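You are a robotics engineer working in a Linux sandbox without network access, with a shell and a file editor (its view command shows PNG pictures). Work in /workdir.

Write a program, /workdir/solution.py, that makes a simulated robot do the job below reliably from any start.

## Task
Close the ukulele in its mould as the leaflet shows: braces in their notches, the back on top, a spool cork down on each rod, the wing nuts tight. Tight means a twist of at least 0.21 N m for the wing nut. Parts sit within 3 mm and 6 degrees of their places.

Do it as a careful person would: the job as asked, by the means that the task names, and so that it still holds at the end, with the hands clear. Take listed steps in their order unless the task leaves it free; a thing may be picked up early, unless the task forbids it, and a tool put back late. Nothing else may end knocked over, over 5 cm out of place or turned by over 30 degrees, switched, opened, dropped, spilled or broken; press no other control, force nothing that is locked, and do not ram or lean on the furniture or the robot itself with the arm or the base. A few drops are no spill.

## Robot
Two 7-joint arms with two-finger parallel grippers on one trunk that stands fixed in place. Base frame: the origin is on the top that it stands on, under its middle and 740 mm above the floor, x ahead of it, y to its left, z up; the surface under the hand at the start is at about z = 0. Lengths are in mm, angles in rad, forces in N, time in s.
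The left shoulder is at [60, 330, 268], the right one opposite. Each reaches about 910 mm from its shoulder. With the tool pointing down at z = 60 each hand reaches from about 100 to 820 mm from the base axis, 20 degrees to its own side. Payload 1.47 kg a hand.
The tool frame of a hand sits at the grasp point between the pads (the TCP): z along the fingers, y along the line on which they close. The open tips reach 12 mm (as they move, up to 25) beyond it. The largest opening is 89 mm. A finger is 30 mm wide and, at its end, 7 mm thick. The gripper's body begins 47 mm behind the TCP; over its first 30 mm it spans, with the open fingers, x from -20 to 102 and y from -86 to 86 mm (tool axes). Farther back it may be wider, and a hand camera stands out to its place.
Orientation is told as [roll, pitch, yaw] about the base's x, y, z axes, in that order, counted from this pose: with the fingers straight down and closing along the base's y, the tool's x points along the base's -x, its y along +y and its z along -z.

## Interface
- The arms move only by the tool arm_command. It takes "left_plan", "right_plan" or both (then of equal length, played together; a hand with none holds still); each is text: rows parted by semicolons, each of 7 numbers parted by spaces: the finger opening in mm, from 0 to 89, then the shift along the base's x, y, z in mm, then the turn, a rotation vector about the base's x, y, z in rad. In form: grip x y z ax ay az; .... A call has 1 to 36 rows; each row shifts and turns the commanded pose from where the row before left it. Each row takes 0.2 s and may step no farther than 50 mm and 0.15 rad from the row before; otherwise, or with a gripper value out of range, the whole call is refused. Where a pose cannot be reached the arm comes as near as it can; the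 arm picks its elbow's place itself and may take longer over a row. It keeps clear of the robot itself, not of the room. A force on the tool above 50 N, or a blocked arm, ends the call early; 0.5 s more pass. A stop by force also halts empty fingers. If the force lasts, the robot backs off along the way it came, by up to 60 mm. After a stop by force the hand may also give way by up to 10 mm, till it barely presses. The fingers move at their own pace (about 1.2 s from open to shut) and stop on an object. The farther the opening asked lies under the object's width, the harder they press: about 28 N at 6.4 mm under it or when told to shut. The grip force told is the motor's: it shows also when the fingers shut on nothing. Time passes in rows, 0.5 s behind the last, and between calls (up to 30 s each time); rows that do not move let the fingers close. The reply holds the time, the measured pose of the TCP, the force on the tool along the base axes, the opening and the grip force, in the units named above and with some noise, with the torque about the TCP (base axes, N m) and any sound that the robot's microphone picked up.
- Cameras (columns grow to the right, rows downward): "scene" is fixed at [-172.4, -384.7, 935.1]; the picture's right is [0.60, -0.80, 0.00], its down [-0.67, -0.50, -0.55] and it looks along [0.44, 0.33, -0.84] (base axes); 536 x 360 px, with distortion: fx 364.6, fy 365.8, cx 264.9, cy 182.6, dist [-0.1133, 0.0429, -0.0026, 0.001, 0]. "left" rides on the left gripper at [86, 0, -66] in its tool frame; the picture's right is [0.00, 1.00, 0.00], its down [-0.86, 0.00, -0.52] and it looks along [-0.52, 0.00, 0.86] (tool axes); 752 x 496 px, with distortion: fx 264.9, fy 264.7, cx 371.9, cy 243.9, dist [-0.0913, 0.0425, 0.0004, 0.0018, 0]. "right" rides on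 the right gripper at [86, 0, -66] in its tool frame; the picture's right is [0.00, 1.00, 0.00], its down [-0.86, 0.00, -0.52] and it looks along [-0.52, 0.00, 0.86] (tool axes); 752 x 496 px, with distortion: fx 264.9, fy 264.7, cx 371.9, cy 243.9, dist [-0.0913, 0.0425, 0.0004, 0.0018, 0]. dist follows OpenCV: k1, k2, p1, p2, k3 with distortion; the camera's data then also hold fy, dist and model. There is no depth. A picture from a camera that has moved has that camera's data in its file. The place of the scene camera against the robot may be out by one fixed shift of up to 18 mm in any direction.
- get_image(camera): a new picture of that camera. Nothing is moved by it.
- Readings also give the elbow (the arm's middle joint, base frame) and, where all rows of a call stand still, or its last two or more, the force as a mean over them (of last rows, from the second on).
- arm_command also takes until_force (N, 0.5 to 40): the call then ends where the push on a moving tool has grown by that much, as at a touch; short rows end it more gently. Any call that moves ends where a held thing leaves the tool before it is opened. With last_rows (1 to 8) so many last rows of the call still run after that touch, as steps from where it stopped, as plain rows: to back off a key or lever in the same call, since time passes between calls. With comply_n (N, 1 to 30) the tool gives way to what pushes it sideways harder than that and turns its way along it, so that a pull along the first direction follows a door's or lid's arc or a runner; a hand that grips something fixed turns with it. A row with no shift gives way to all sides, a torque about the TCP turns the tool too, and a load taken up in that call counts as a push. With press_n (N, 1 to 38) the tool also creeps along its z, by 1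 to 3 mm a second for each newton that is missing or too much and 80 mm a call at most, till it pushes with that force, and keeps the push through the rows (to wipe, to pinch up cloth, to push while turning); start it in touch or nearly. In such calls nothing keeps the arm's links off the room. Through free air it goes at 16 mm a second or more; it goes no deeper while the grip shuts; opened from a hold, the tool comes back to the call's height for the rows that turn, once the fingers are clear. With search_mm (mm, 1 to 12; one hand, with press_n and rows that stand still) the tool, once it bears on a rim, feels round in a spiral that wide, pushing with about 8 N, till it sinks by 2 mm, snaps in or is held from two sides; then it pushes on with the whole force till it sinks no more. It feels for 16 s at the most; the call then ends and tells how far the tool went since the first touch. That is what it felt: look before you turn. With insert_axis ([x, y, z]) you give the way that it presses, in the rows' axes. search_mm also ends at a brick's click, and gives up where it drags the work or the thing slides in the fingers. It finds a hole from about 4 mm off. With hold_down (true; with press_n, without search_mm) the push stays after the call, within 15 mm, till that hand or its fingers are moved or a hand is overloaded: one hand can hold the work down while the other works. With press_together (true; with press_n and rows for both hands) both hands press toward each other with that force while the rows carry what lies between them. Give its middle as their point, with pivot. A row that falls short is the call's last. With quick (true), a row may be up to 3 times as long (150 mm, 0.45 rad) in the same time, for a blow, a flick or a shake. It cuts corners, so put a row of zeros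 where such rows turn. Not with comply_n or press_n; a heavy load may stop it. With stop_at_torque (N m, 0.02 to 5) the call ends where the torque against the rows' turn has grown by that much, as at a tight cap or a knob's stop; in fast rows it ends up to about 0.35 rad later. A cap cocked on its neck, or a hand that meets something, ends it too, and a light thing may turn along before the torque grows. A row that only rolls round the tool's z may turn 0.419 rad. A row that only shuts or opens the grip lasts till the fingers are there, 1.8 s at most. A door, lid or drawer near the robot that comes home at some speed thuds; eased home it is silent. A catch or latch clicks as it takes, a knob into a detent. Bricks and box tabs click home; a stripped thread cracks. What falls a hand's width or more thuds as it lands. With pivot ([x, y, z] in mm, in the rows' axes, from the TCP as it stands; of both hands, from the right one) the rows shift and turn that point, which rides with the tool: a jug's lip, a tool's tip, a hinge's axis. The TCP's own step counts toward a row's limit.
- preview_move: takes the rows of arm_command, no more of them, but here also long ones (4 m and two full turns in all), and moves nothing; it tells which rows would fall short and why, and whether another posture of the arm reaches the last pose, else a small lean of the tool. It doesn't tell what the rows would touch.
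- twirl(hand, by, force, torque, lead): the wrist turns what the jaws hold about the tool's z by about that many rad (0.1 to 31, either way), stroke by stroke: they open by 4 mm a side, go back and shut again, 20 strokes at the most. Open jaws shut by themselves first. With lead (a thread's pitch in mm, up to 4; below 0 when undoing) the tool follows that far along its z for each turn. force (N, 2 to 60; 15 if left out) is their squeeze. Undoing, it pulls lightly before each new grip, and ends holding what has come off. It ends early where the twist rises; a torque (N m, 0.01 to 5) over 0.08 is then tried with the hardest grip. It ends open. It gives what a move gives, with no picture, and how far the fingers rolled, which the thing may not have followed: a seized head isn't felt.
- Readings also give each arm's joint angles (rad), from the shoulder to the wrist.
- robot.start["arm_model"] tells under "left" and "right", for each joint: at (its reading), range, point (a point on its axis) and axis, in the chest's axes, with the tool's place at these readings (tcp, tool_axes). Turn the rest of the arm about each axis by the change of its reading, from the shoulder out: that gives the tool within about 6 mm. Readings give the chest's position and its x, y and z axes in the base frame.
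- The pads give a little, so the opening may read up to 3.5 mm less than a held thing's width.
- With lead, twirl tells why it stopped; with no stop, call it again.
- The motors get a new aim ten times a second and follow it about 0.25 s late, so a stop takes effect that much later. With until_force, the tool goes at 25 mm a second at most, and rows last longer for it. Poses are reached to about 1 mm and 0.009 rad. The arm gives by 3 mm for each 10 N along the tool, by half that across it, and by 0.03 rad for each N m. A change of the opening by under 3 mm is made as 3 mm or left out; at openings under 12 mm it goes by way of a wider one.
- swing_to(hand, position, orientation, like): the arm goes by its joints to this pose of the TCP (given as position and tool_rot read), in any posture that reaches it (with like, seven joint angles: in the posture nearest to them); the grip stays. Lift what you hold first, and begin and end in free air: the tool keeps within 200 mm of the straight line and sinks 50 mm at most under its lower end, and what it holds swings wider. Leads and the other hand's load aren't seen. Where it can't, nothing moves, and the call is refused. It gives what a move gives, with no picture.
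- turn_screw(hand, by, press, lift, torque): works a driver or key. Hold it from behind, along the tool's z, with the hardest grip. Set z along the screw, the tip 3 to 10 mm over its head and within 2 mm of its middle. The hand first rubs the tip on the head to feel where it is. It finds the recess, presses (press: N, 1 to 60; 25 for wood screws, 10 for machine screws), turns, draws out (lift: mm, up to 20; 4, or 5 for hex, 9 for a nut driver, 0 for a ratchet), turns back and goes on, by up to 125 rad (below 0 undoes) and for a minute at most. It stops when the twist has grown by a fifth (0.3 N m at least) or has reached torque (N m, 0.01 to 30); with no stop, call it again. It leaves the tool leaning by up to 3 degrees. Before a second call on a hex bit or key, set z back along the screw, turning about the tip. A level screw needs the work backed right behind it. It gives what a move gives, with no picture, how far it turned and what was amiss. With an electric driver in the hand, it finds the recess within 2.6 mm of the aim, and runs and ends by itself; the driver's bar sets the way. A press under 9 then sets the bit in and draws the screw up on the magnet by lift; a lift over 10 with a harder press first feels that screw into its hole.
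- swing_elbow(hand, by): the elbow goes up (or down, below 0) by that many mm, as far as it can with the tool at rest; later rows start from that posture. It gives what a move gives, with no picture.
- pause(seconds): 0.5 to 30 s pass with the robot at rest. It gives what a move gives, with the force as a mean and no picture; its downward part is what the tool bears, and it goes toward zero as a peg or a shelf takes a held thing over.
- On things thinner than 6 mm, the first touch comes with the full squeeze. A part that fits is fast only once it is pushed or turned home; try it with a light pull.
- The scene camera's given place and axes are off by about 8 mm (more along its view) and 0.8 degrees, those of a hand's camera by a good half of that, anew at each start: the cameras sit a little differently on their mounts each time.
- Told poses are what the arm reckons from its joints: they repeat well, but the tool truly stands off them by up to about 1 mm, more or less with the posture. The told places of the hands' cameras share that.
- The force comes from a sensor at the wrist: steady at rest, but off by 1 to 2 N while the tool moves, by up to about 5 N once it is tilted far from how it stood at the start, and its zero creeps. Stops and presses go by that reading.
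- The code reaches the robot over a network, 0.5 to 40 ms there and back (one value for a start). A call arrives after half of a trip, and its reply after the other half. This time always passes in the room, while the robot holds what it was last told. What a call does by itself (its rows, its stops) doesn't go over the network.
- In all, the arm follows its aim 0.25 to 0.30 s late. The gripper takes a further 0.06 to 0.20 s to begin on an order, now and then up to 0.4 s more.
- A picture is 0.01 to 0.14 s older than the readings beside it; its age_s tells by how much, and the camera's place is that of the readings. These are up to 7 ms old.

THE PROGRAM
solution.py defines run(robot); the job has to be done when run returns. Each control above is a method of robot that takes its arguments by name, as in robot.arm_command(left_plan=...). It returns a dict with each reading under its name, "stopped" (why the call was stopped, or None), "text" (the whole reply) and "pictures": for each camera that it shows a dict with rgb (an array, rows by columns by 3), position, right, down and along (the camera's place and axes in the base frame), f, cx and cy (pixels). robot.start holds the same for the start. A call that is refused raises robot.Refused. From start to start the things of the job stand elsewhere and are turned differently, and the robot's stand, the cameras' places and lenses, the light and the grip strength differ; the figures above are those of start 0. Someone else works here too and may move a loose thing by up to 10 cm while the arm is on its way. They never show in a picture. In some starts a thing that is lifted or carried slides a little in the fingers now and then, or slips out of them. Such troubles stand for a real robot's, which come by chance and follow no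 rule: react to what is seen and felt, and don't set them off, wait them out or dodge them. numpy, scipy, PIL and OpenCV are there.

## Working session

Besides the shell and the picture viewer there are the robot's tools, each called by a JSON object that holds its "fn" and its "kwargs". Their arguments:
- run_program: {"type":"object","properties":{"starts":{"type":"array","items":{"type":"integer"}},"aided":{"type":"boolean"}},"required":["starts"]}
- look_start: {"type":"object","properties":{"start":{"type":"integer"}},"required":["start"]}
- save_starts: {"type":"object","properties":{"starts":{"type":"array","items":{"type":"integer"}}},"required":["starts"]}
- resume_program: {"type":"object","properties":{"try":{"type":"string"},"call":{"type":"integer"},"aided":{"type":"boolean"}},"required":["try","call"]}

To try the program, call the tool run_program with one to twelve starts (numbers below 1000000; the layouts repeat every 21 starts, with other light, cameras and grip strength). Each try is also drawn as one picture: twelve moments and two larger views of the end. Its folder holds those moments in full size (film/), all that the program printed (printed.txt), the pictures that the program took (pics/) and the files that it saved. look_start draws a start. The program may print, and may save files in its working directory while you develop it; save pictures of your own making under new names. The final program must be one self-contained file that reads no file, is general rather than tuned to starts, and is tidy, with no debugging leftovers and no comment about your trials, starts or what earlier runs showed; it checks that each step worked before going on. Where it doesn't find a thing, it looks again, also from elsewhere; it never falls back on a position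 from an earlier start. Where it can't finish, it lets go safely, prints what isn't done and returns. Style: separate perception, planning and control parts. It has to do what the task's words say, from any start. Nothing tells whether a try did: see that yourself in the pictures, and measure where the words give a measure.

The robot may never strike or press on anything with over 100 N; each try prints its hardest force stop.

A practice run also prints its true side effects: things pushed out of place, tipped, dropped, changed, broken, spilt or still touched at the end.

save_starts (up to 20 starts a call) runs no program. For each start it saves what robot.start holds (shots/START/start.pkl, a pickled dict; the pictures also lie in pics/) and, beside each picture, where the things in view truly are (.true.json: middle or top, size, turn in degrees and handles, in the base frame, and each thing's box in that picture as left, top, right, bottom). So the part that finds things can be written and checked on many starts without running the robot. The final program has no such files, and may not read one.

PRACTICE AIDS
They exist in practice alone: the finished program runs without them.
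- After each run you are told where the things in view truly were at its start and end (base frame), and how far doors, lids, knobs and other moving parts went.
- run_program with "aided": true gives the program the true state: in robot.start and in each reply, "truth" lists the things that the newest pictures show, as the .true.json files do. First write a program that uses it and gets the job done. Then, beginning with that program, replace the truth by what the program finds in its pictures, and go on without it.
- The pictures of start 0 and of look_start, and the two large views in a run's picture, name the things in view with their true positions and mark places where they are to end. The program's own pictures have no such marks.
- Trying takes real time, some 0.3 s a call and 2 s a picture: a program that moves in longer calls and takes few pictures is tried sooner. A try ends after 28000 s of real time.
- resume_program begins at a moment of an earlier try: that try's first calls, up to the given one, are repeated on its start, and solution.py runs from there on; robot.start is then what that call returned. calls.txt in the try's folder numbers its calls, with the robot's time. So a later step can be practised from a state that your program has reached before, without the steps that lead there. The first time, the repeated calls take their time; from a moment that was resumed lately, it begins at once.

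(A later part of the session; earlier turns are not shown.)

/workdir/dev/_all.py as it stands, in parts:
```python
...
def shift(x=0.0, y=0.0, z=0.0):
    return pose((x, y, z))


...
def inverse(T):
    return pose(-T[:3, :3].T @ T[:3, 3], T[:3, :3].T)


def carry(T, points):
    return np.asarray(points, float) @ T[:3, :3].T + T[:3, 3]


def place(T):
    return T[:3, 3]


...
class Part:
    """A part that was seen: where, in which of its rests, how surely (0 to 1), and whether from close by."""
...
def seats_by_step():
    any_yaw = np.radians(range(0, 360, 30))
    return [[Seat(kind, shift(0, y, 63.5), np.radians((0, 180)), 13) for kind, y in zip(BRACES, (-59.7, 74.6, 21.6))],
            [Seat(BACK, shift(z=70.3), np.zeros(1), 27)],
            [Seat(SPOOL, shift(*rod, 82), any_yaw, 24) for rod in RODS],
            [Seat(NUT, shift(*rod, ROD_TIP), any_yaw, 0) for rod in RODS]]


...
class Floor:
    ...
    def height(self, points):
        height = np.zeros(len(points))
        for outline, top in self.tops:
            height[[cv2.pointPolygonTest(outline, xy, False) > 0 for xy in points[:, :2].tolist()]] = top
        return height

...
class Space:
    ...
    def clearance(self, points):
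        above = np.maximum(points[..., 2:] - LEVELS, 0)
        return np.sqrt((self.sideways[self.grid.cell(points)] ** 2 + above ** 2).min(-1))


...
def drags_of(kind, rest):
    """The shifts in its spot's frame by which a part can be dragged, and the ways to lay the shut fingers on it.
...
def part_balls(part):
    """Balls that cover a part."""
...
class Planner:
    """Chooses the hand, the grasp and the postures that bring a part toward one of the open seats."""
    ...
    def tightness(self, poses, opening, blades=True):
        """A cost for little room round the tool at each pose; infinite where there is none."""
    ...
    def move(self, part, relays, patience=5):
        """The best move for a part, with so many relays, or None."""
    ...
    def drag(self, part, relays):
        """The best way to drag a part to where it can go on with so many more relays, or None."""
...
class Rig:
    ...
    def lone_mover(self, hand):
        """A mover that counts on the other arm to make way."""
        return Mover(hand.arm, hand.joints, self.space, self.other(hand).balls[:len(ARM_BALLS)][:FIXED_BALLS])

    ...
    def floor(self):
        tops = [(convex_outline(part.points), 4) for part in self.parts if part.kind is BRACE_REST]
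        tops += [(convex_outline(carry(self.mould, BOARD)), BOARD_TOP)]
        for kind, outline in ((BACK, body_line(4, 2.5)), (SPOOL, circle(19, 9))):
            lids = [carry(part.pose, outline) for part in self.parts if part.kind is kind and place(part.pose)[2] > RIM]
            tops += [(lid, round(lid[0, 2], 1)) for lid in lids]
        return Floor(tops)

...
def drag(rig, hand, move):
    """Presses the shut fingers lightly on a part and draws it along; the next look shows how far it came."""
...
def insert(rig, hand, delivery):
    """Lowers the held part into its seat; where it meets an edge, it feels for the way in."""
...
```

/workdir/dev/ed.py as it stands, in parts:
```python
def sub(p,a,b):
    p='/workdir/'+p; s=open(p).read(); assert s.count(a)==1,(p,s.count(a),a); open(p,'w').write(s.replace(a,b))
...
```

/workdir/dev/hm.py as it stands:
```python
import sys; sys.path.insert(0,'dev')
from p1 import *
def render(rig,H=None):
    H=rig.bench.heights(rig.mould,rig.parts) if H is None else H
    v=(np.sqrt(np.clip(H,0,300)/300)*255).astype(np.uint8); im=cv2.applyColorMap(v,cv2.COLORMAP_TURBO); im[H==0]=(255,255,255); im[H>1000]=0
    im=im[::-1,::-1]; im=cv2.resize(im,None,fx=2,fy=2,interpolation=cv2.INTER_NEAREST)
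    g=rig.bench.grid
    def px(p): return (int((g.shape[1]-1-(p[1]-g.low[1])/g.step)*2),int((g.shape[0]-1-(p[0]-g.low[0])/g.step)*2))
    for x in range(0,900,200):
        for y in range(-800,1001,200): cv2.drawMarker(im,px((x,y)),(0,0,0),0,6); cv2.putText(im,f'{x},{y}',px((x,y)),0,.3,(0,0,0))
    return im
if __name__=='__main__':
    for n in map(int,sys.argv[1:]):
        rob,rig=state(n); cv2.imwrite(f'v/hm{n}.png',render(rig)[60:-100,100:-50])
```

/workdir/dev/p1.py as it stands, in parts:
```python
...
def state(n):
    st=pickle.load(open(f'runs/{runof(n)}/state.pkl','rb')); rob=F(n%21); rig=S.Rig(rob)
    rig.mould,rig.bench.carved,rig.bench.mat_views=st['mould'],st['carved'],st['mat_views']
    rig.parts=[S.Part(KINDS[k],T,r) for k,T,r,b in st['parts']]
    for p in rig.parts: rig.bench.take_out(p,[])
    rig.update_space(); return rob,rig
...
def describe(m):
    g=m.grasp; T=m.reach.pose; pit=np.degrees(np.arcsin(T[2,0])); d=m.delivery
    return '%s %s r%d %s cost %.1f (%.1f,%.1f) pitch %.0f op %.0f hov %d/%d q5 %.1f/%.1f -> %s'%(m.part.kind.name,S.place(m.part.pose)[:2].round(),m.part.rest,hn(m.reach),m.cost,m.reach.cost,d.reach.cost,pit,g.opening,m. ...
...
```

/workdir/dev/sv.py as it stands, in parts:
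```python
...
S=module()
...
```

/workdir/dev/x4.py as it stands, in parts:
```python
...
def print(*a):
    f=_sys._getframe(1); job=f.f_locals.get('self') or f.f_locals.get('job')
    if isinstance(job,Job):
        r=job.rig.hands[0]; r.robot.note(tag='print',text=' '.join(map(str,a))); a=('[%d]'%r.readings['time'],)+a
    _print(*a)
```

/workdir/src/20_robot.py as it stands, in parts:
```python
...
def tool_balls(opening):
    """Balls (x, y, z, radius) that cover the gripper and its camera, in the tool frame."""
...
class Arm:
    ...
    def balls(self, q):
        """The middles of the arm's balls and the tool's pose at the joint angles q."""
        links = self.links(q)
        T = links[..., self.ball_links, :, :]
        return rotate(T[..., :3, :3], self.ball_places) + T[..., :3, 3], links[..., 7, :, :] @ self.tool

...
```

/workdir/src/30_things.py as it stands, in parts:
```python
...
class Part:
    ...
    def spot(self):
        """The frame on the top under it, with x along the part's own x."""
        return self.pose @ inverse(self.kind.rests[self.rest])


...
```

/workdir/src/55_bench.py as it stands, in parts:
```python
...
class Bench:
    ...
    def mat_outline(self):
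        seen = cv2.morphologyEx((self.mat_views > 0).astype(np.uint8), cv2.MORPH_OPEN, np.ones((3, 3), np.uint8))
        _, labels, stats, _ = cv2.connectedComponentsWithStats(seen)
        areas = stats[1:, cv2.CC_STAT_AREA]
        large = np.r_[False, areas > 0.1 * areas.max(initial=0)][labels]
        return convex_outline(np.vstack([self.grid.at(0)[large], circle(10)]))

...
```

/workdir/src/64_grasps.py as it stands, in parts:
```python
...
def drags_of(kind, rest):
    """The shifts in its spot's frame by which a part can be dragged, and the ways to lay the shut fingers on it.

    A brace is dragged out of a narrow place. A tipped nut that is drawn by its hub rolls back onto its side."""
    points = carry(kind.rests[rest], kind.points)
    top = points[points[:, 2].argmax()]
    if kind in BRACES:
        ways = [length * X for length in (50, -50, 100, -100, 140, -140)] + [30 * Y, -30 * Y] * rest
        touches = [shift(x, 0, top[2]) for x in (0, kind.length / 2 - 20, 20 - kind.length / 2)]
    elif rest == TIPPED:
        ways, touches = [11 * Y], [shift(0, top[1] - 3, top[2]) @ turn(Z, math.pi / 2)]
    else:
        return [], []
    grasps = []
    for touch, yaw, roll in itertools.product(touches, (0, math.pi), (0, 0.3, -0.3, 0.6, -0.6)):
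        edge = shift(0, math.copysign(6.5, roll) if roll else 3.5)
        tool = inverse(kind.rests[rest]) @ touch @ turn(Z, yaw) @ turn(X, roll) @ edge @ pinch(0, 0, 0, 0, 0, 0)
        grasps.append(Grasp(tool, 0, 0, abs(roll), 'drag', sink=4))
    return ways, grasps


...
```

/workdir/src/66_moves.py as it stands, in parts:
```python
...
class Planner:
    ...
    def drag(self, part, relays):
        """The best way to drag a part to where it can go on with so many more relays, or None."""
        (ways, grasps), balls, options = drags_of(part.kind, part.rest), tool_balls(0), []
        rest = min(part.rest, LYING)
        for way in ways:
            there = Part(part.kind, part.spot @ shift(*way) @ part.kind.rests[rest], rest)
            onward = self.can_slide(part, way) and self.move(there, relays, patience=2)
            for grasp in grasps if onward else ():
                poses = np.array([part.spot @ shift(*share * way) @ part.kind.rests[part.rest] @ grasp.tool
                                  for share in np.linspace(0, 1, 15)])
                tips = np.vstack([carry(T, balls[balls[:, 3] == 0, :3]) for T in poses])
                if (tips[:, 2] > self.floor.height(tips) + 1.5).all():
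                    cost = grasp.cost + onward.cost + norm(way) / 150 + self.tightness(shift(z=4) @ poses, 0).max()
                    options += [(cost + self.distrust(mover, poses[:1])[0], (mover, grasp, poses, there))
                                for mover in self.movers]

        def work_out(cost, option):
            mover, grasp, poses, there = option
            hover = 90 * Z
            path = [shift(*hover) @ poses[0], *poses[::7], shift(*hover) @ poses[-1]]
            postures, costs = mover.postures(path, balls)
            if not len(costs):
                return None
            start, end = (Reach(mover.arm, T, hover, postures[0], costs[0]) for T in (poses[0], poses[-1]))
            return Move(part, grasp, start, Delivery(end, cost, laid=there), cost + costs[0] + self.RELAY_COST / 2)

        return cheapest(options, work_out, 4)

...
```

```bash
cd /workdir && export OMP_NUM_THREADS=1 OPENBLAS_NUM_THREADS=1; cat dev/bz.py; python3 dev/bz.py 22 39; cat src/60_space.py | sed -n 1,134p
```

```text
"""bz.py N...: the braces of some layouts with their surroundings"""
import sys; sys.path.insert(0,'dev')
from hm import *
ims=[]
for n in map(int,sys.argv[1:]):
    rob,rig=state(n); H=rig.bench.heights(rig.mould,rig.parts); g=rig.bench.grid
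    v=(np.sqrt(np.clip(H,0,300)/300)*255).astype(np.uint8); im=cv2.applyColorMap(v,cv2.COLORMAP_TURBO); im[H==0]=(255,255,255); im[H>1000]=0
    my=S.place(rig.mould)[1]; i0,j0=g.cell(np.array([-60,my-330])); i1,j1=g.cell(np.array([480,my+330])); sc=2
    im=cv2.resize(im[i0:i1,j0:j1][::-1,::-1],None,fx=sc,fy=sc,interpolation=cv2.INTER_NEAREST).copy()
    px=lambda p:(int((j1-1-(p[1]-g.low[1])/g.step)*sc),int((i1-1-(p[0]-g.low[0])/g.step)*sc))
    for c,r in(((0,0),36),((60,330),62),((60,-330),62)): cv2.circle(im,px(c),int(r/2.5*sc),(90,90,90),-1)
    for p in rig.parts:
        if p.kind in S.BRACES:
            cv2.polylines(im,[np.array([px(q) for q in S.convex_outline(p.points)])],True,(0,0,255),1); cv2.putText(im,p.kind.name[0]+str(p.rest),px(S.place(p.pose)+(0,-12,0)),0,.45,(0,0,0))
            M=S.carry(S.inverse(rig.mould),S.carry(p.pose,[(-p.kind.length/2,0,0),(p.kind.length/2,0,0)]))
            if abs(M[:,0]).min()<135 and abs(M[:,1]).min()<180: print(n%21,p.kind.name,p.rest,'ends in mould frame',M.round().tolist())
    cv2.putText(im,'layout %d'%(n%21),(5,15),0,.5,(0,0,0)); ims.append(im)
h=min(i.shape[0] for i in ims); w=min(i.shape[1] for i in ims); ims=[i[:h,:w] for i in ims]
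while len(ims)%3: ims.append(ims[0]*0)
cv2.imwrite('v/bz.png',np.vstack([np.hstack(ims[k:k+3]) for k in range(0,len(ims),3)]))
1 long brace 0 ends in mould frame [[-119.0, -91.0, 7.0], [-119.0, 58.0, 6.0]]
18 long brace 0 ends in mould frame [[-127.0, -54.0, 6.0], [-118.0, 95.0, 6.0]]
# ======================================================================================
# Planning: free space and arm motions
# ======================================================================================

class Space:
    """Distances to the things on the bench, from a map of their heights."""

    def __init__(self, grid, heights):
        self.grid = grid
        self.sideways = np.stack([
            np.maximum(cv2.distanceTransform((heights <= below).astype(np.uint8), cv2.DIST_L2, 5).clip(0, 500) - 0.5, 0)
            for below in np.r_[0, LEVELS[:-1]]], -1) * grid.step

    def clearance(self, points):
        above = np.maximum(points[..., 2:] - LEVELS, 0)
        return np.sqrt((self.sideways[self.grid.cell(points)] ** 2 + above ** 2).min(-1))


def ball_gaps(a, a_radii, b, b_radii):
    """The narrowest gap between two sets of balls."""
    squares = dot(a, a)[..., :, None] + dot(b, b)[..., None, :] - 2 * a @ transposed(b)
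    return (np.sqrt(np.maximum(squares, 0)) - a_radii[:, None] - b_radii).min((-1, -2))


class Mover:
    """Plans collision-free motions for one arm while the other one stands still."""

    SWING_MARGIN = 22.0
    JOINT_WEIGHTS = np.array([1.0, 1.0, 1.0, 0.8, 0.6, 0.6, 0.3])

    def __init__(self, arm, joints, space, other_balls):
        self.arm, self.joints, self.space = arm, joints, space
        self.others = np.vstack([CAMERA_POST, CAMERA_BOOM, other_balls + (0, 0, 0, 8)])

    def tool_gap(self, T, balls):
        """The gap between balls that ride on the tool and the things on the bench."""
        points = balls[:, :3] @ transposed(T[..., :3, :3]) + T[..., None, :3, 3]
        above_bench = np.where(balls[:, 3] > BLADE, points[..., 2], np.inf)
        return (np.minimum(self.space.clearance(points), above_bench) - balls[:, 3]).min(-1)

    def arm_gap(self, q, balls):
        """The gap between the arm's links and the bench, and between the robot's parts."""
        middles, T = self.arm.balls(q)
        radii, link = ARM_BALLS[:, 4], self.arm.ball_links
        tool = balls[:, :3] @ transposed(T[..., :3, :3]) + T[..., None, :3, 3]
        moving, low, high = link > 1, link <= 2, link >= 5
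        everything = np.concatenate([middles[..., moving, :], tool], -2)
        front = np.concatenate([middles[..., high, :], tool], -2)
        return np.min([
            (np.minimum(self.space.clearance(middles[..., moving, :]), middles[..., moving, 2]) - radii[moving]).min(-1),
            ball_gaps(everything, np.r_[radii[moving], balls[:, 3]], self.others[:, :3], self.others[:, 3]),
            ball_gaps(front, np.r_[radii[high], balls[:, 3]], middles[..., low, :], radii[low]),
            ball_gaps(tool, balls[:, 3], middles[..., link == 3, :], radii[link == 3]),
            ball_gaps(tool, balls[:, 3], middles[..., link == 5, :], radii[link == 5]) + 15], 0)

    def gap(self, q, balls):
        return np.minimum(self.arm_gap(q, balls), self.tool_gap(self.arm.forward(q), balls))

    def travel(self, q0, q1):
        return norm((q1 - q0) * self.JOINT_WEIGHTS)

    def awkwardness(self, q):
        """Low for postures with the elbow up, the wrist untwisted and the joints off their limits."""
        elbow = self.arm.balls(q)[0][..., 13, 2]
        room = np.minimum(q - self.arm.limits[:, 0], self.arm.limits[:, 1] - q)
        return (0.6 * abs(q[..., 2]) + 0.5 * abs(q[..., 4]) + (565 - elbow) / 250
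                + 3 * np.maximum(0.4 - room, 0).sum(-1))

    def postures(self, poses, balls, roll=0.0, margin=10.0):
        """The postures at the first pose from which the arm can follow all poses, best first.

        At the last pose the wrist must also be free to roll on by the given angle."""
        q = cost = None
        for T in reversed(poses):
            options = self.arm.postures(T)
            if q is None and roll:
                options = options[abs(options[:, 6] + self.arm.roll_sign * roll) < self.arm.limits[6, 1] - 0.25]
            own = self.awkwardness(options) / len(poses)
            if q is not None and len(options):
                jumps = abs(options[:, None] - q).max(-1)
                own = own + np.where(jumps < 0.6, cost + 0.5 * jumps, np.inf).min(1)
            best = np.argsort(own)[:60]
            best = best[np.isfinite(own[best])]
            if not len(best):
                return np.zeros((0, 7)), np.zeros(0)
            gap = self.arm_gap(options[best], balls)
            keep = gap > margin
            q, cost = options[best][keep], (own[best] + np.interp(gap, (10, 18, 32), (1, 0.4, 0)))[keep]
            if not len(q):
                break
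        order = np.argsort(cost)
        return q[order], cost[order]

    def swing_is_free(self, q0, q1, balls, margin):
        share = np.linspace(0, 1, 3 + int(self.travel(q0, q1) / 0.04))[:, None]
        q = q0 + share * (q1 - q0)
        path = self.arm.forward(q)[:, :3, 3]
        off_line = norm(path - path[0] - share * (path[-1] - path[0])).max()
        sink = min(path[0, 2], path[-1, 2]) - path[:, 2].min()
        if off_line > 170 or sink > 35:
            return False
        return bool((self.gap(q[1:-1:4], balls) > margin).all() and (self.gap(q[1:-1], balls) > margin).all())

    def route(self, q0, q1, balls, rng, direct=True):
        """Postures that lead from q0 to q1 by swings of the joints, or None (a lazy road map)."""
        margin = min(self.SWING_MARGIN, self.gap(np.array([q0, q1]), balls).min() - 2)
        if direct and self.swing_is_free(q0, q1, balls, margin):
            return [q1]
        for spread in (0.15, 0.35, 0.7, 1.0):
            share = np.clip(rng.random((250, 1)) + spread * rng.normal(size=(250, 7)) / 2, 0, 1)
            q = q0 + share * (q1 - q0) + spread * rng.normal(size=(250, 7)) * (0.7, 1, 0.7, 1, 0.7, 1, 0.3)
            q = np.clip(q, self.arm.limits[:, 0] + 0.2, self.arm.limits[:, 1] - 0.2)
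            x, _, z = self.arm.forward(q)[:, :3, 3].T
            q = np.vstack([q0, q1, q[(self.gap(q, balls) > self.SWING_MARGIN + 10) & (x > -150) & (z < 650)]])
            lengths = self.travel(q, q[:, None]) ** 1.5 + 1.0
            lengths[0, 1] = lengths[1, 0] = np.inf
            proven = set()
            for _ in range(250):
                before = dijkstra(lengths, indices=1, return_predecessors=True)[1]
                if before[0] < 0:
                    break
                path = [0]
                while path[-1] != 1:
                    path.append(before[path[-1]])
                for a, b in zip(path, path[1:]):
                    if (a, b) not in proven and not self.swing_is_free(q[a], q[b], balls, margin):
                        lengths[a, b] = lengths[b, a] = np.inf
                        break
                    proven.add((a, b))
                else:
                    return list(q[path[1:]])
        return None
```

```bash
cd /workdir && export OMP_NUM_THREADS=1 OPENBLAS_NUM_THREADS=1; cat > dev/t1.py <<'E'
import sys; sys.path.insert(0,'dev')
from p1 import *
for n in (22,39):
    rob,rig=state(n); op=S.seats_by_step()[0]
    part=[p for p in rig.parts if p.kind.name=='long brace'][0]
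    PL=S.Planner([rig.lone_mover(h) for h in rig.hands],rig.mould,rig.floor,op,rig.on_mat,[])
    ways,grasps=S.drags_of(part.kind,part.rest); balls=S.tool_balls(0)
    for way in ways:
        there=S.Part(part.kind, part.spot @ S.shift(*way) @ part.kind.rests[0], 0)
        flat = S.part_balls(S.Part(part.kind, part.kind.rests[part.rest]))[:, :3] * (1, 1, 0)
        swept = np.vstack([flat + share * way for share in np.linspace(0, 1, 20)])
        swept = swept[(abs(swept) > abs(flat).max(0) + 10).any(1)]
        cl=PL.space.clearance(S.carry(part.spot, swept + 2 * S.Z))
        m=[PL.move(there,r,patience=2) for r in (0,1)]
        print(n,way,S.carry(S.inverse(rig.mould),S.place(there.pose)).round(),'slide',cl.min().round(1),S.carry(S.inverse(rig.mould)@part.spot,swept[cl.argmin()]).round(),[x and round(x.cost,1) for x in m])
        o=[]
        for grasp in grasps:
            poses = np.array([part.spot @ S.shift(*share * way) @ part.kind.rests[part.rest] @ grasp.tool for share in np.linspace(0, 1, 15)])
            tips = np.vstack([S.carry(T, balls[balls[:, 3] == 0, :3]) for T in poses])
            o.append('%.0f/%.1f'%((tips[:, 2] - PL.floor.height(tips)).min(),PL.tightness(S.shift(z=4) @ poses, 0).max()))
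        print('   ',' '.join(o))
E
python3 dev/t1.py; sed -n 1,127p src/20_robot.py | grep -n -A45 "def finger_reach"
```

```text
22 [50.  0.  0.] [-119.   34.    6.] slide 6.2 [-119.   69.   -1.] [None, None]
    10/inf 12/inf -1/2.2 12/inf 1/1.3 -3/inf -1/2.2 12/inf 1/1.3 12/inf 10/inf 11/inf -1/inf 11/inf 1/1.7 -4/inf -1/inf 11/inf 1/1.7 11/inf 10/inf 12/inf -0/inf 12/inf 5/2.8 -2/inf -0/inf 12/inf 5/2.8 12/inf
22 [-50.  -0.  -0.] [-119.  -66.    7.] slide 0.0 [-120. -101.    1.] [None, None]
    10/inf 12/inf -0/inf 12/inf 5/2.8 -3/inf -0/inf 12/inf 5/2.8 12/inf 10/inf 12/inf -1/2.3 12/inf 1/1.3 -3/inf -1/2.3 12/inf 1/1.3 12/inf 10/inf 10/inf 1/inf 10/inf 6/2.0 -2/inf 1/inf 10/inf 6/2.0 10/inf
22 [100.   0.   0.] [-118.   84.    5.] slide 6.2 [-119.   69.   -1.] [None, None]
    10/inf 11/inf -1/inf 11/inf 1/1.5 -4/inf -1/inf 11/inf 1/1.5 11/inf 10/inf 11/inf -2/inf 11/inf -0/1.7 -4/inf -2/inf 11/inf -0/1.7 11/inf 10/inf 12/inf -1/inf 12/inf 4/2.8 -3/inf -1/inf 12/inf 4/2.8 12/inf
22 [-100.   -0.   -0.] [-119. -116.    8.] slide 0.0 [-120. -101.    1.] [None, np.float64(11.3)]
    10/inf 10/inf -0/inf 10/inf 5/2.8 -3/inf -0/inf 10/inf 5/2.8 10/inf 10/inf 12/inf -1/inf 12/inf 1/2.8 -3/inf -1/inf 12/inf 1/2.8 12/inf 10/inf 10/inf 1/inf 10/inf 6/2.0 -2/inf 1/inf 10/inf 6/2.0 10/inf
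22 [140.   0.   0.] [-118.  124.    5.] slide 6.2 [-119.   73.   -1.] [None, np.float64(9.6)]
    10/inf 11/inf -2/inf 11/inf 0/1.6 -4/inf -2/inf 11/inf 0/1.6 11/inf 10/inf 10/inf -2/inf 10/inf -0/1.5 -4/inf -2/inf 10/inf -0/1.5 10/inf 10/inf 12/inf -1/inf 11/inf 1/2.8 -4/inf -1/inf 12/inf 1/2.8 11/inf
22 [-140.   -0.   -0.] [-120. -156.    8.] slide 0.0 [-120. -105.    1.] [None, np.float64(7.0)]
    10/inf 10/inf -0/inf 10/inf 5/2.8 -3/inf -0/inf 10/inf 5/2.8 10/inf 10/inf 12/inf -1/inf 12/inf 1/2.8 -3/inf -1/inf 12/inf 1/2.8 12/inf 10/inf 10/inf 1/inf 10/inf 6/2.0 -2/inf 1/inf 10/inf 6/2.0 10/inf
39 [50.  0.  0.] [-119.   70.    6.] slide 3.8 [-118.  110.   -1.] [None, None]
    11/inf 12/inf -1/inf 12/inf 1/1.6 -3/inf -1/inf 12/inf 1/1.6 12/inf -3/inf 12/inf -1/inf 11/inf 1/2.0 -4/inf -1/inf 12/inf 1/2.0 11/inf 12/inf 12/inf 0/inf 12/inf 4/2.0 -3/inf 0/inf 12/inf 4/2.0 12/inf
39 [-50.  -0.  -0.] [-125.  -30.    6.] slide 8.8 [-128.  -65.   -0.] [None, None]
    12/inf 12/inf 0/inf 12/inf 4/1.9 -3/inf 0/inf 12/inf 4/1.9 12/inf 11/inf 12/inf -1/inf 12/inf 1/1.7 -3/inf -1/inf 12/inf 1/1.7 12/inf 12/inf 12/inf 0/inf 12/inf 4/2.3 11/inf 0/inf 12/inf 4/2.3 12/inf
39 [100.   0.   0.] [-116.  120.    5.] slide 1.2 [-115.  152.   -1.] [None, np.float64(8.2)]
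    -3/inf 12/inf -1/inf 12/inf 1/1.9 -4/inf -1/inf 12/inf 1/1.9 12/inf -3/inf 11/inf -1/inf 11/inf 1/2.0 -4/inf -1/inf 11/inf 1/2.0 11/inf 12/inf 12/inf -1/inf 12/inf 1/2.0 -3/inf -1/inf 12/inf 1/2.0 12/inf
39 [-100.   -0.   -0.] [-128.  -80.    6.] slide 6.2 [-132. -117.   -0.] [None, None]
    12/inf 12/inf 0/inf 12/inf 4/2.3 -3/inf 0/inf 12/inf 4/2.3 12/inf 11/inf 12/inf -1/inf 12/inf 1/1.9 -3/inf -1/inf 12/inf 1/1.9 12/inf 12/inf 12/inf 0/inf 12/inf 4/inf 11/inf 0/inf 12/inf 4/inf 12/inf
39 [140.   0.   0.] [-114.  160.    5.] slide 1.2 [-115.  153.   -1.] [np.float64(2.5), np.float64(7.4)]
    -3/inf 12/inf -1/inf 11/inf 1/2.0 -4/inf -1/inf 12/inf 1/2.0 11/inf -3/inf 11/inf -1/inf 11/inf 1/1.9 -4/inf -1/inf 11/inf 1/1.9 11/inf -3/inf 12/inf -1/inf 12/inf 1/2.0 -4/inf -1/inf 12/inf 1/2.0 12/inf
39 [-140.   -0.   -0.] [-131. -120.    6.] slide 6.2 [-132. -120.   -0.] [None, None]
    12/inf 12/inf 0/inf 12/inf 4/inf -3/inf 0/inf 12/inf 4/inf 12/inf 11/inf 12/inf -1/inf 12/inf 1/2.3 -3/inf -1/inf 12/inf 1/2.3 12/inf 12/inf 12/inf 0/inf 12/inf 4/inf 11/inf 0/inf 12/inf 4/inf 12/inf
23:def finger_reach(opening):
24-    """How far the finger tips stand beyond the TCP: they swing on parallel links."""
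25-    return 12 + math.sqrt(55 ** 2 - (35.465 - (88.9 - opening) / 2) ** 2) - 42.04
26-
27-
28-def finger_box(opening, side):
29-    """The corners of one finger's blade in the tool frame."""
30-    tip, inner = finger_reach(opening), opening / 2
31-    return np.vstack([corners((-15, 15), (inner, inner + 7), (tip,)),
32-                      corners((-15, 15), (inner, inner + 12), (tip - 42,))]) * (1, side, 1)
33-
34-
35-@functools.lru_cache(200)
36-def tool_balls(opening):
37-    """Balls (x, y, z, radius) that cover the gripper and its camera, in the tool frame."""
38-    tip, inner = finger_reach(opening), opening / 2
39-    half = [(x, inner + y, tip, 0) for x in (-15, -5, 5, 15) for y in (0, 7)]
40-    half += [(x, inner + r, tip - back, r) for x in (-11, 0, 11) for back, r in ((11, 4.5), (23, 5.5), (35, 6))]
41-    half += [(0, inner + 10, tip - 50, 17), (0, inner + 24, tip - 60, 12), (0, inner + 37, tip - 70, 12)]
42-    half += [(x, y, -57, 14) for x in (-15, 15) for y in (13, 38)]
43-    half += [(0, 24, -80, 33), (0, 18, -110, 38), (0, 8, -140, 41), (-44, 6, -92, 17), (-44, 6, -112, 17),
44-             (87, 8, -73, 20), (96, 8, -82, 20)]
45-    half = np.array(half, float)
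46-    return np.vstack([half, half * (1, -1, 1, 1), [(0, 0, -175, 39), (58, 0, -108, 16)]])
47-
48-
49-OPEN_TOOL = tool_balls(FULLY_OPEN)
50-
51-
52-def carry_balls(T, balls):
53-    return np.c_[carry(T, balls[:, :3]), balls[:, 3]]
54-
55-
56-class Arm:
57-    """Forward and inverse kinematics of one arm, and the balls that cover it."""
58-
59-    def __init__(self, model, chest, mirrored):
60-        self.limits = np.array(model['range'])
61-        self.limits[5, 0] = 0.05  # the wrist is never flipped
62-        self.axes = unit(rotate(chest[:3, :3], model['axis']))
63-        self.points = carry(chest, model['point'])
64-        links = self.links(-np.array(model['at']))
65-        self.tool = links[7] @ chest @ pose(model['tcp'], np.array(model['tool_axes']).T)
66-        self.axes = rotate(links[1:, :3, :3], self.axes)
67-        self.points = rotate(links[1:, :3, :3], self.points) + links[1:, :3, 3]
68-        self.roll_sign = np.sign(self.axes[6] @ self.tool[:3, 2])
```

View /workdir/v/bz.png

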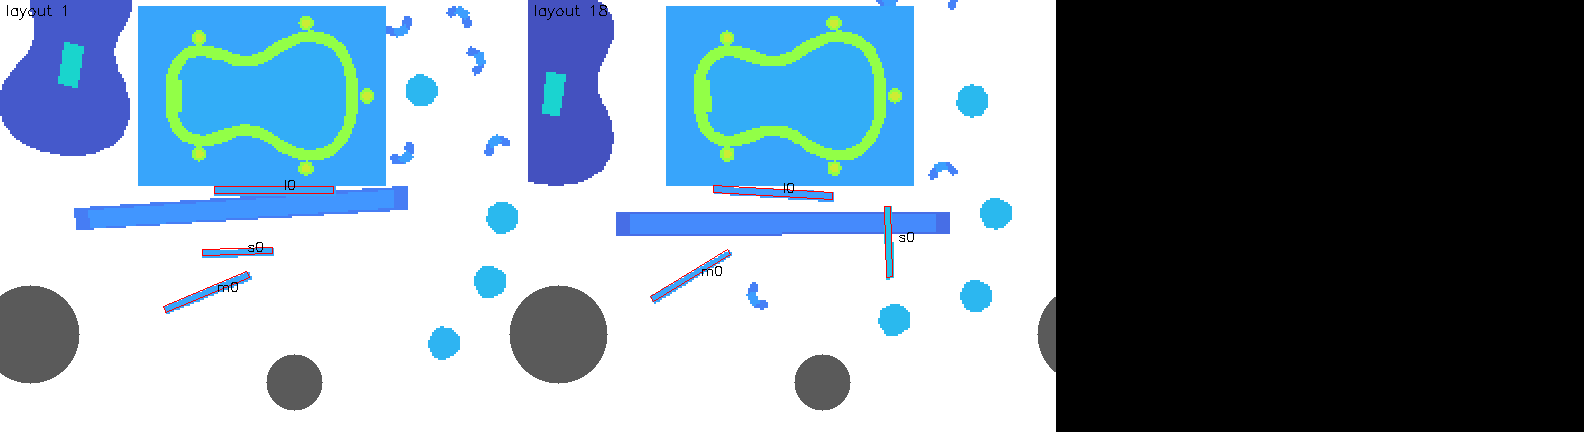

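```bash
cd /workdir && export OMP_NUM_THREADS=1 OPENBLAS_NUM_THREADS=1; cat dev/ed.py; python3 - <<'E'
import sys; sys.path.insert(0,'dev')
from ed import *
sub('src/64_grasps.py',"ways = [length * X for length in (50, -50, 100, -100, 140, -140)] + [30 * Y, -30 * Y] * rest",
"ways = [sign * length * (X + slant * Y) for sign in (1, -1) for length in (60, 130, 200) for slant in (0, 0.06, -0.06)]\n        ways += [30 * Y, -30 * Y] * rest")
sub('src/64_grasps.py',"(0, 0.3, -0.3, 0.6, -0.6)","(0, 0.35, -0.35, 0.7, -0.7)")
sub('src/66_moves.py',"""            there = Part(part.kind, part.spot @ shift(*way) @ part.kind.rests[rest], rest)
""","""            offset = part.spot[:3, :3] @ way * (1, 1, 0)
            there = Part(part.kind, shift(*offset) @ part.spot @ part.kind.rests[rest], rest)
""")
sub('src/66_moves.py',"""                poses = np.array([part.spot @ shift(*share * way) @ part.kind.rests[part.rest] @ grasp.tool
                                  for share in np.linspace(0, 1, 15)])
""","""                poses = np.array([shift(*share * offset) @ part.pose @ grasp.tool for share in np.linspace(0, 1, 15)])
""")
E
sh dev/mk.sh dev/x4.py; (timeout 550 python3 dev/p1.py 9 22 > v/pa.txt 2>&1 &  timeout 550 python3 dev/p1.py 9 39 > v/pb.txt 2>&1; wait); cat v/pa.txt v/pb.txt; cat src/30_things.py
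```

```text
def sub(p,a,b):
    p='/workdir/'+p; s=open(p).read(); assert s.count(a)==1,(p,s.count(a),a); open(p,'w').write(s.replace(a,b))
def between(p,a,b,new):
    p='/workdir/'+p; s=open(p).read(); i=s.index(a); j=s.index(b,i+1) if b else len(s); open(p,'w').write(s[:i]+new+s[j:])
22 long brace [240.  25.] r0 R cost 9.1 (2.0,2.0) pitch -1 op 0 hov 90/90 q5 -1.0/-1.0 -> DRAG [241. 225.] t 0
22 moves 23 relays 4 swings 82 time 27
39 long brace [237.  61.] r0 R cost 9.3 (2.9,2.9) pitch -0 op 0 hov 90/90 q5 -0.8/-0.8 -> DRAG [237. 261.] t 0
39 moves 21 relays 2 swings 75 time 21
# ======================================================================================
# Models: the mould and the parts
# ======================================================================================

# Weights on the logarithms of red, green and blue.
WARM = np.array([1.0, 0.0, -1.0])
YELLOW = np.array([-0.7, 2.8, -2.1])
OLIVE = np.array([-1.6, 4.0, -2.4])
RED = np.array([2.0, -2.0, 0.0])
BRIGHT = np.array([0.0, 1.0, 0.0])


@dataclass
class Shape:
    """What a thing shows: convex solids, and closed flat lines (clockwise from above), each with
    the tint in which its inside stands out. Covers are solids that only hide the others."""
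    solids: list
    tint: np.ndarray
    lines: list = field(default_factory=list)
    covers: list = field(default_factory=list)


def fingers(opening):
    """The ends of the fingers in the tool frame, with the rest of them as covers."""
    end = np.vstack([corners((-15.7, 15.7), (0.7, 6.9), (-1.9, -18)), corners((-13.8, 13.8), (0.15,), (-1, -22))])
    rest = corners((-20, 20), (-4, 14), (-19, -40))
    end, rest = ([(solid + (0, opening / 2, finger_reach(opening))) * (1, side, 1) for side in (1, -1)]
                 for solid in (end, rest))
    return Shape(end, -BRIGHT, covers=rest)


def body_line(outward, z):
    """The ukulele's outline, so far outside its lining; y points to the neck."""
    degrees = [0, 12, 22, 30, 38, 46, 54, 62, 70, 78, 88, 100, 112, 122, 132, 142, 154, 166, 180]
    radii = [116.8, 117.1, 115.6, 109.3, 95.7, 75.6, 59.7, 52.4, 49.2, 48.4, 50.1, 56.7, 72.0, 88.7, 102.7,
             112.7, 117.1, 117.1, 116.8]
    a = np.arange(-180, 180, 3.0)
    radius = CubicSpline(degrees, radii, bc_type='clamped')(abs(a))
    line = np.stack([radius * np.sin(np.radians(a)), radius * np.cos(np.radians(a)), np.full(len(a), z)], -1)
    return line + outward * np.cross(Z, unit(np.roll(line, -1, 0) - np.roll(line, 1, 0)))


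def cylinder(radius, low, high):
    return np.vstack([circle(radius, low), circle(radius, high)])


def wing(side):
    profile = [(6.5, 1.8), (10.7, 3.3), (16.3, 10), (16.3, 15), (12.8, 16.8), (8.8, 15), (5.5, 8.5)]
    return np.array([(side * x, y, z) for x, z in profile for y in (-1.3, 1.3)])


BOARD_TOP, BODY_FLOOR, RIM, ROD_TIP = 14.0, 16.0, 69.5, 97.0
BOARD = corners((-112, 112), (-155, 155), (0, BOARD_TOP))
RODS = np.array([(72.3, 78.3), (-72.3, 78.3), (90.7, -55.3), (-90.7, -55.3), (0, -131.2)])
MOULD_FITTINGS = ([(circle(8) + (*rod, 0), RIM) for rod in RODS] + [(circle(4) + (*rod, 0), ROD_TIP) for rod in RODS]
                  + [(np.array([(-18, a, 0), (-18, b, 0), (18, b, 0), (18, a, 0)]), RIM) for a, b in ((100, 116), (-116, -106))])
MOULD = Shape([BOARD], WARM,
              [(body_line(0, RIM), BRIGHT), (circle(22, 16)[::-1] + (0, 41, 0), -BRIGHT)],
              [np.vstack([body_line(3, BOARD_TOP), body_line(3, RIM)])])
LEAFLET_GROUND, LEAFLET_SLOPE = corners((112, 300), (-265, 265), (0,)), 1.9


@dataclass(eq=False)
class Kind:
    """A kind of part. Its colour is given against the mat's, as ranges of warmth, green and light.
    Its rests are the poses in which it can lie on a flat top, the upright one first, each with
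    how much better it has to fit a picture than the others to be believed."""
    name: str
    shape: Shape
    colour: tuple
    rests: list
    doubts: tuple = (0,)
    count: int = 1

    @property
    def points(self):
        return np.vstack(self.shape.solids + self.shape.covers + [line for line, _ in self.shape.lines])

    @property
    def length(self):
        return np.ptp(self.points[:, 0])


def brace(name, length):
    face = np.array([(-1, -1), (-1, 1), (1, 1), (1, -1)]) * (length / 2, 1)
    faces = [carry(turn(X, k * math.pi / 2), np.c_[face * (1, wide), np.full(4, high)])
             for k, (wide, high) in enumerate([(3.5, 6.5), (6.5, 3.5)] * 2)]
    shape = Shape([corners((-length / 2, length / 2), (-3.5, 3.5), (-6.5, 6.5))], OLIVE, [(f, BRIGHT) for f in faces])
    return Kind(name, shape, ((0.4, 0.9), (0.0, 0.13), (0.36, 2)),
                [shift(z=6.5), shift(z=3.5) @ turn(X, math.pi / 2)], (0, 0.03))


def nut_on_its_side(tilt, roll=0.0):
    T = turn(X, math.radians(tilt)) @ turn(Z, math.radians(roll)) @ shift(z=-8.5)
    return shift(z=-carry(T, cylinder(6.5, 0, 8.3))[:, 2].min()) @ T


HANDLE = corners((-11, 11), (-33.5, 16.5), (2.5, 27))
BRACES = [brace('long brace', 149), brace('middle brace', 113), brace('short brace', 87)]
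BACK = Kind('back', Shape([], WARM, [(body_line(4, 2.5), RED)], [HANDLE]),
            ((0.6, 1.5), (-0.3, -0.06), (-1, 0.5)), [shift()])
SPOOL = Kind('spool', Shape([cylinder(19, -9, 9)], WARM, [(circle(3.6, 9)[::-1], -BRIGHT), (circle(3.6, -9), -BRIGHT)]),
             ((0.78, 1.4), (-0.05, 0.11), (-0.7, 0.7)),
             [shift(z=9), shift(z=18.5) @ turn(X, math.pi / 2)], (0, 0.1), 5)
NUT = Kind('wing nut', Shape([cylinder(6.5, 0, 8.3), wing(1), wing(-1)], (WARM + YELLOW) / 2),
           ((0.55, 2), (0.11, 0.6), (-1, 2)),
           [shift()] + [nut_on_its_side(*angles) for angles in ((90, 0), (121, 0), (90, 19), (90, -19))],
           (0.03, 0, 0.02, 0.02, 0.02), 5)
UPRIGHT, LYING, TIPPED = range(3)  # a tipped nut rests on both wing tips; in its last two rests it has rolled onto one
BRACE_REST = Kind('brace rest', Shape([corners((-207.5, 207.5), (-13, 13), (0, 4))], WARM, [],
                                      [corners((-190, 190), (-10.5, 10.5), (4, 8))]),
                  ((0.7, 1.4), (-0.06, 0.1), (-0.3, 0.7)), [shift()])


@dataclass(eq=False)
class Part:
    """A part that was seen: where, in which of its rests, how surely (0 to 1), and whether from close by."""
    kind: Kind
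    pose: np.ndarray
    rest: int = 0
    belief: float = 0.0
    examined: bool = False

    @property
    def points(self):
        return carry(self.pose, self.kind.points)

    @property
    def spot(self):
        """The frame on the top under it, with x along the part's own x."""
        return self.pose @ inverse(self.kind.rests[self.rest])


@dataclass(eq=False)
class Seat:
    """Where a part belongs, in the mould's frame; the turns that it may have there; and how far
    above that place it begins to enter."""
    kind: Kind
    pose: np.ndarray
    yaws: np.ndarray
    entry: float
    part: Part = None
    done: bool = False


def seats_by_step():
    any_yaw = np.radians(range(0, 360, 30))
    return [[Seat(kind, shift(0, y, 63.5), np.radians((0, 180)), 13) for kind, y in zip(BRACES, (-59.7, 74.6, 21.6))],
            [Seat(BACK, shift(z=70.3), np.zeros(1), 27)],
            [Seat(SPOOL, shift(*rod, 82), any_yaw, 24) for rod in RODS],
            [Seat(NUT, shift(*rod, ROD_TIP), any_yaw, 0) for rod in RODS]]
```

```bash
cd /workdir && export OMP_NUM_THREADS=1 OPENBLAS_NUM_THREADS=1; (timeout 560 python3 dev/p1.py 9 23 24 26 28 29 30 31 > v/pa.txt 2>&1 &  timeout 560 python3 dev/p1.py 9 32 33 34 36 37 38 41 > v/pb.txt 2>&1; wait); cat v/pa.txt v/pb.txt; (timeout 250 python3 dev/dry.py 22 > v/pa.txt 2>&1 &  timeout 250 python3 dev/dry.py 35 > v/pb.txt 2>&1; wait); tail -n 12 v/pa.txt v/pb.txt
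```

```text
23 NO MOVE [] 0
23 moves 21 relays 3 swings 58 time 22
24 moves 21 relays 2 swings 77 time 21
26 moves 22 relays 3 swings 77 time 27
28 moves 23 relays 4 swings 72 time 26
29 moves 22 relays 3 swings 74 time 33
30 moves 20 relays 1 swings 79 time 26
31 moves 21 relays 2 swings 71 time 30
32 moves 20 relays 1 swings 79 time 26
33 moves 24 relays 5 swings 74 time 25
34 moves 22 relays 3 swings 76 time 26
36 moves 22 relays 3 swings 87 time 36
37 moves 23 relays 4 swings 80 time 32
38 long brace [ 33. 431.] r0 L cost 8.3 (1.7,1.7) pitch -1 op 0 hov 90/90 q5 -0.0/-0.0 -> DRAG [-157.  368.] t 2
38 moves 22 relays 3 swings 72 time 30
41 moves 20 relays 1 swings 75 time 24
==> v/pa.txt <==
calls 530 pics 88 39 s
31532

==> v/pb.txt <==
calls 521 pics 89 39 s
32165
```

```bash
cd /workdir && export OMP_NUM_THREADS=1 OPENBLAS_NUM_THREADS=1; python3 dev/bz.py 38; cat src/55_bench.py; cat > dev/t1.py <<'E'
import sys; sys.path.insert(0,'dev')
from p1 import *
for n in (38,):
    rob,rig=state(n); op=S.seats_by_step()[0]
    part=[p for p in rig.parts if p.kind.name=='long brace'][0]
    PL=S.Planner([rig.lone_mover(h) for h in rig.hands],rig.mould,rig.floor,op,rig.on_mat,[])
    print(rig.bench.mat_outline()[:,:2].round().tolist(), S.carry(part.pose,[(-75,0,0),(75,0,0)]).round())
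    for r in range(3):
        m=PL.move(part,r); print(r,m and describe(m))
        m=r and PL.drag(part,r-1); print(r,m and describe(m))
E
python3 dev/t1.py
```

```text
# ======================================================================================
# Perception: the bench
# ======================================================================================

LEVELS = np.array([5, 9, 15, 20, 28, 38, 50, 62, 73, 84, 92, 98, 106, 114, 123, 132, 143, 155, 167, 180, 205, 235, 275,
                   2000], np.float32)
TALLEST, WALL = LEVELS[-2:]


class Bench:
    """A map of how high things may stand. Each line of sight that ends on the mat proves its way free."""

    def __init__(self, shoulders, robot_balls):
        self.grid = Grid((-250, -900), (900, 1100), 2.5)
        self.carved = np.full(self.grid.shape, TALLEST)
        self.mat_views = np.zeros(self.grid.shape, np.uint8)
        self.robot_room = np.concatenate([circle(ball[3] + 30, count=8) + ball[:3] for ball in robot_balls]
                                         + [corners((0, 520), (-450, 450), (0,))])
        for middle, radius, height in ([(s, 230, 155) for s in shoulders] + [(s, 85, 0) for s in shoulders]
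                                       + [(CAMERA_POST[0], 65, 0)]):
            self.lower(circle(radius) + middle[:3], height)

    def cells(self, points):
        return (np.asarray(points)[:, 1::-1] - self.grid.low[::-1]) / self.grid.step

    def mask(self, polygon, margin=0.0):
        mask = np.zeros(self.grid.shape, np.uint8)
        cv2.fillPoly(mask, [np.rint(self.cells(polygon) * 16).astype(np.int32)], 1, shift=4)
        size = 2 * round(margin / self.grid.step) + 1
        return cv2.dilate(mask, cv2.getStructuringElement(cv2.MORPH_ELLIPSE, (size, size))) > 0

    def lower(self, polygon, height):
        mask = self.mask(polygon)
        self.carved[mask] = np.minimum(self.carved[mask], height)

    def carve(self, picture):
        ground = picture.sample(picture.mat, picture.project(self.grid.at(0)), cv2.BORDER_CONSTANT)
        self.mat_views = cv2.add(self.mat_views, self.clear_sight(place(picture.pose), ground))

    def clear_sight(self, eye, ground):
        """Lowers the map to the lines of sight from an eye to the cells where it sees the ground."""
        ground = cv2.erode(ground * (norm(self.grid.xy - eye[:2]) < 1.8 * eye[2]), np.ones((2, 2), np.uint8))
        foot = self.cells(eye[None])[0]
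        for z in np.r_[0, LEVELS[LEVELS < min(eye[2] - 40, TALLEST)]]:
            scale = 1 - z / eye[2]
            free = cv2.warpAffine(ground * 255, np.c_[scale * np.eye(2), (1 - scale) * foot], ground.shape[::-1])
            self.carved[(free > 200) & (self.carved > z)] = z
        return ground

    def mat_outline(self):
        seen = cv2.morphologyEx((self.mat_views > 0).astype(np.uint8), cv2.MORPH_OPEN, np.ones((3, 3), np.uint8))
        _, labels, stats, _ = cv2.connectedComponentsWithStats(seen)
        areas = stats[1:, cv2.CC_STAT_AREA]
        large = np.r_[False, areas > 0.1 * areas.max(initial=0)][labels]
        return convex_outline(np.vstack([self.grid.at(0)[large], circle(10)]))

    def take_out(self, part, pictures):
        """Clears a part's own lump from the map; from now on its model stands for it."""
        for polygon, _ in footprints(part):
            mask = self.mask(polygon, 5)
            self.carved[mask] = 0
            for picture in pictures if part.kind is BACK else ():
                flat = mask & (picture.likeness(BACK.colour, self.grid.at(0))[0] > 0.5)
                self.clear_sight(place(picture.pose), flat.astype(np.uint8))

    def lean_leaflet_back(self, heights, mould):
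        """The leaflet behind the mould leans away from its foot, farther than sight lines to the mat can prove."""
        behind = self.mask(convex_outline(carry(mould, LEAFLET_GROUND)))
        rise = LEAFLET_SLOPE * self.grid.xy[..., 0]
        foot = np.where(behind, cv2.dilate(heights, np.ones((1, 7), np.uint8)) - rise, np.inf)
        heights[behind] = np.minimum(heights, np.minimum.accumulate(foot, 0) + rise)[behind]

    def heights(self, mould, parts):
        """The map with the walls, the mould and the given parts in it.

        The bench stands against walls ahead and on the right; it is open behind and adjoins another on the left."""
        mat = self.mat_outline()
        heights = self.carved.copy()
        if mould is not None:
            heights[self.mask(convex_outline(carry(mould, BOARD)), 5)] = 0
        heights = cv2.morphologyEx(heights, cv2.MORPH_OPEN, np.ones((3, 3), np.uint8))
        if mould is not None:
            self.lean_leaflet_back(heights, mould)
        heights[self.grid.xy[..., 0] < mat[:, 0].min() + 10] = 0
        room = convex_outline(np.vstack([mat, mat - 500 * X, mat + 420 * Y, self.robot_room]))
        heights[~self.mask(room)] = WALL
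        stamps = [stamp for part in parts for stamp in footprints(part)]
        if mould is not None:
            heights[self.mask(convex_outline(carry(mould, BOARD * (0.99, 0.993, 1))))] = BOARD_TOP
            heights[self.mask(carry(mould, body_line(3, 0)))] = RIM
            heights[self.mask(carry(mould, body_line(-11, 0)))] = BODY_FLOOR
            stamps += [(carry(mould, solid), top) for solid, top in MOULD_FITTINGS]
        for polygon, top in stamps:
            mask = self.mask(polygon)
            heights[mask] = np.maximum(heights[mask], top)
        return heights


def convex_outline(points):
    return points[cv2.convexHull(points[:, :2].astype(np.float32), returnPoints=False)[:, 0]]


def footprints(part):
    """Outlines from above, each with its height, that cover a part."""
    shape = part.kind.shape
    outlines = [convex_outline(carry(part.pose, solid)) for solid in shape.solids + shape.covers]
    outlines += [carry(part.pose, line) for line, _ in shape.lines if not shape.solids]
    tops = [carry(part.pose, points)[:, 2].max() for points in shape.solids + shape.covers + [l for l, _ in shape.lines]]
    return list(zip(outlines, tops))


[[720.0, 915.0], [718.0, 918.0], [-40.0, 918.0], [-62.0, 915.0], [-62.0, 38.0], [-18.0, -258.0], [75.0, -562.0], [78.0, -565.0], [572.0, -565.0], [715.0, -562.0], [718.0, -540.0], [720.0, 105.0]] [[-36. 403.   6.]
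 [103. 459.   7.]]
0 None
0 0
1 long brace [ 33. 431.] r0 L cost 10.7 (5.9,1.9) pitch -28 op 24 hov 90/90 q5 -0.6/0.2 -> RELAY [ 68. 659.]
1 long brace [ 33. 431.] r0 L cost 8.3 (1.7,1.7) pitch -1 op 0 hov 90/90 q5 -0.0/-0.0 -> DRAG [-157.  368.]
2 long brace [ 33. 431.] r0 L cost 14.8 (5.9,1.9) pitch -28 op 24 hov 90/90 q5 -0.6/0.2 -> RELAY [ 68. 659.]
2 long brace [ 33. 431.] r0 L cost 13.5 (2.8,2.8) pitch 1 op 0 hov 90/90 q5 -0.6/-0.6 -> DRAG [ 89. 453.]
```

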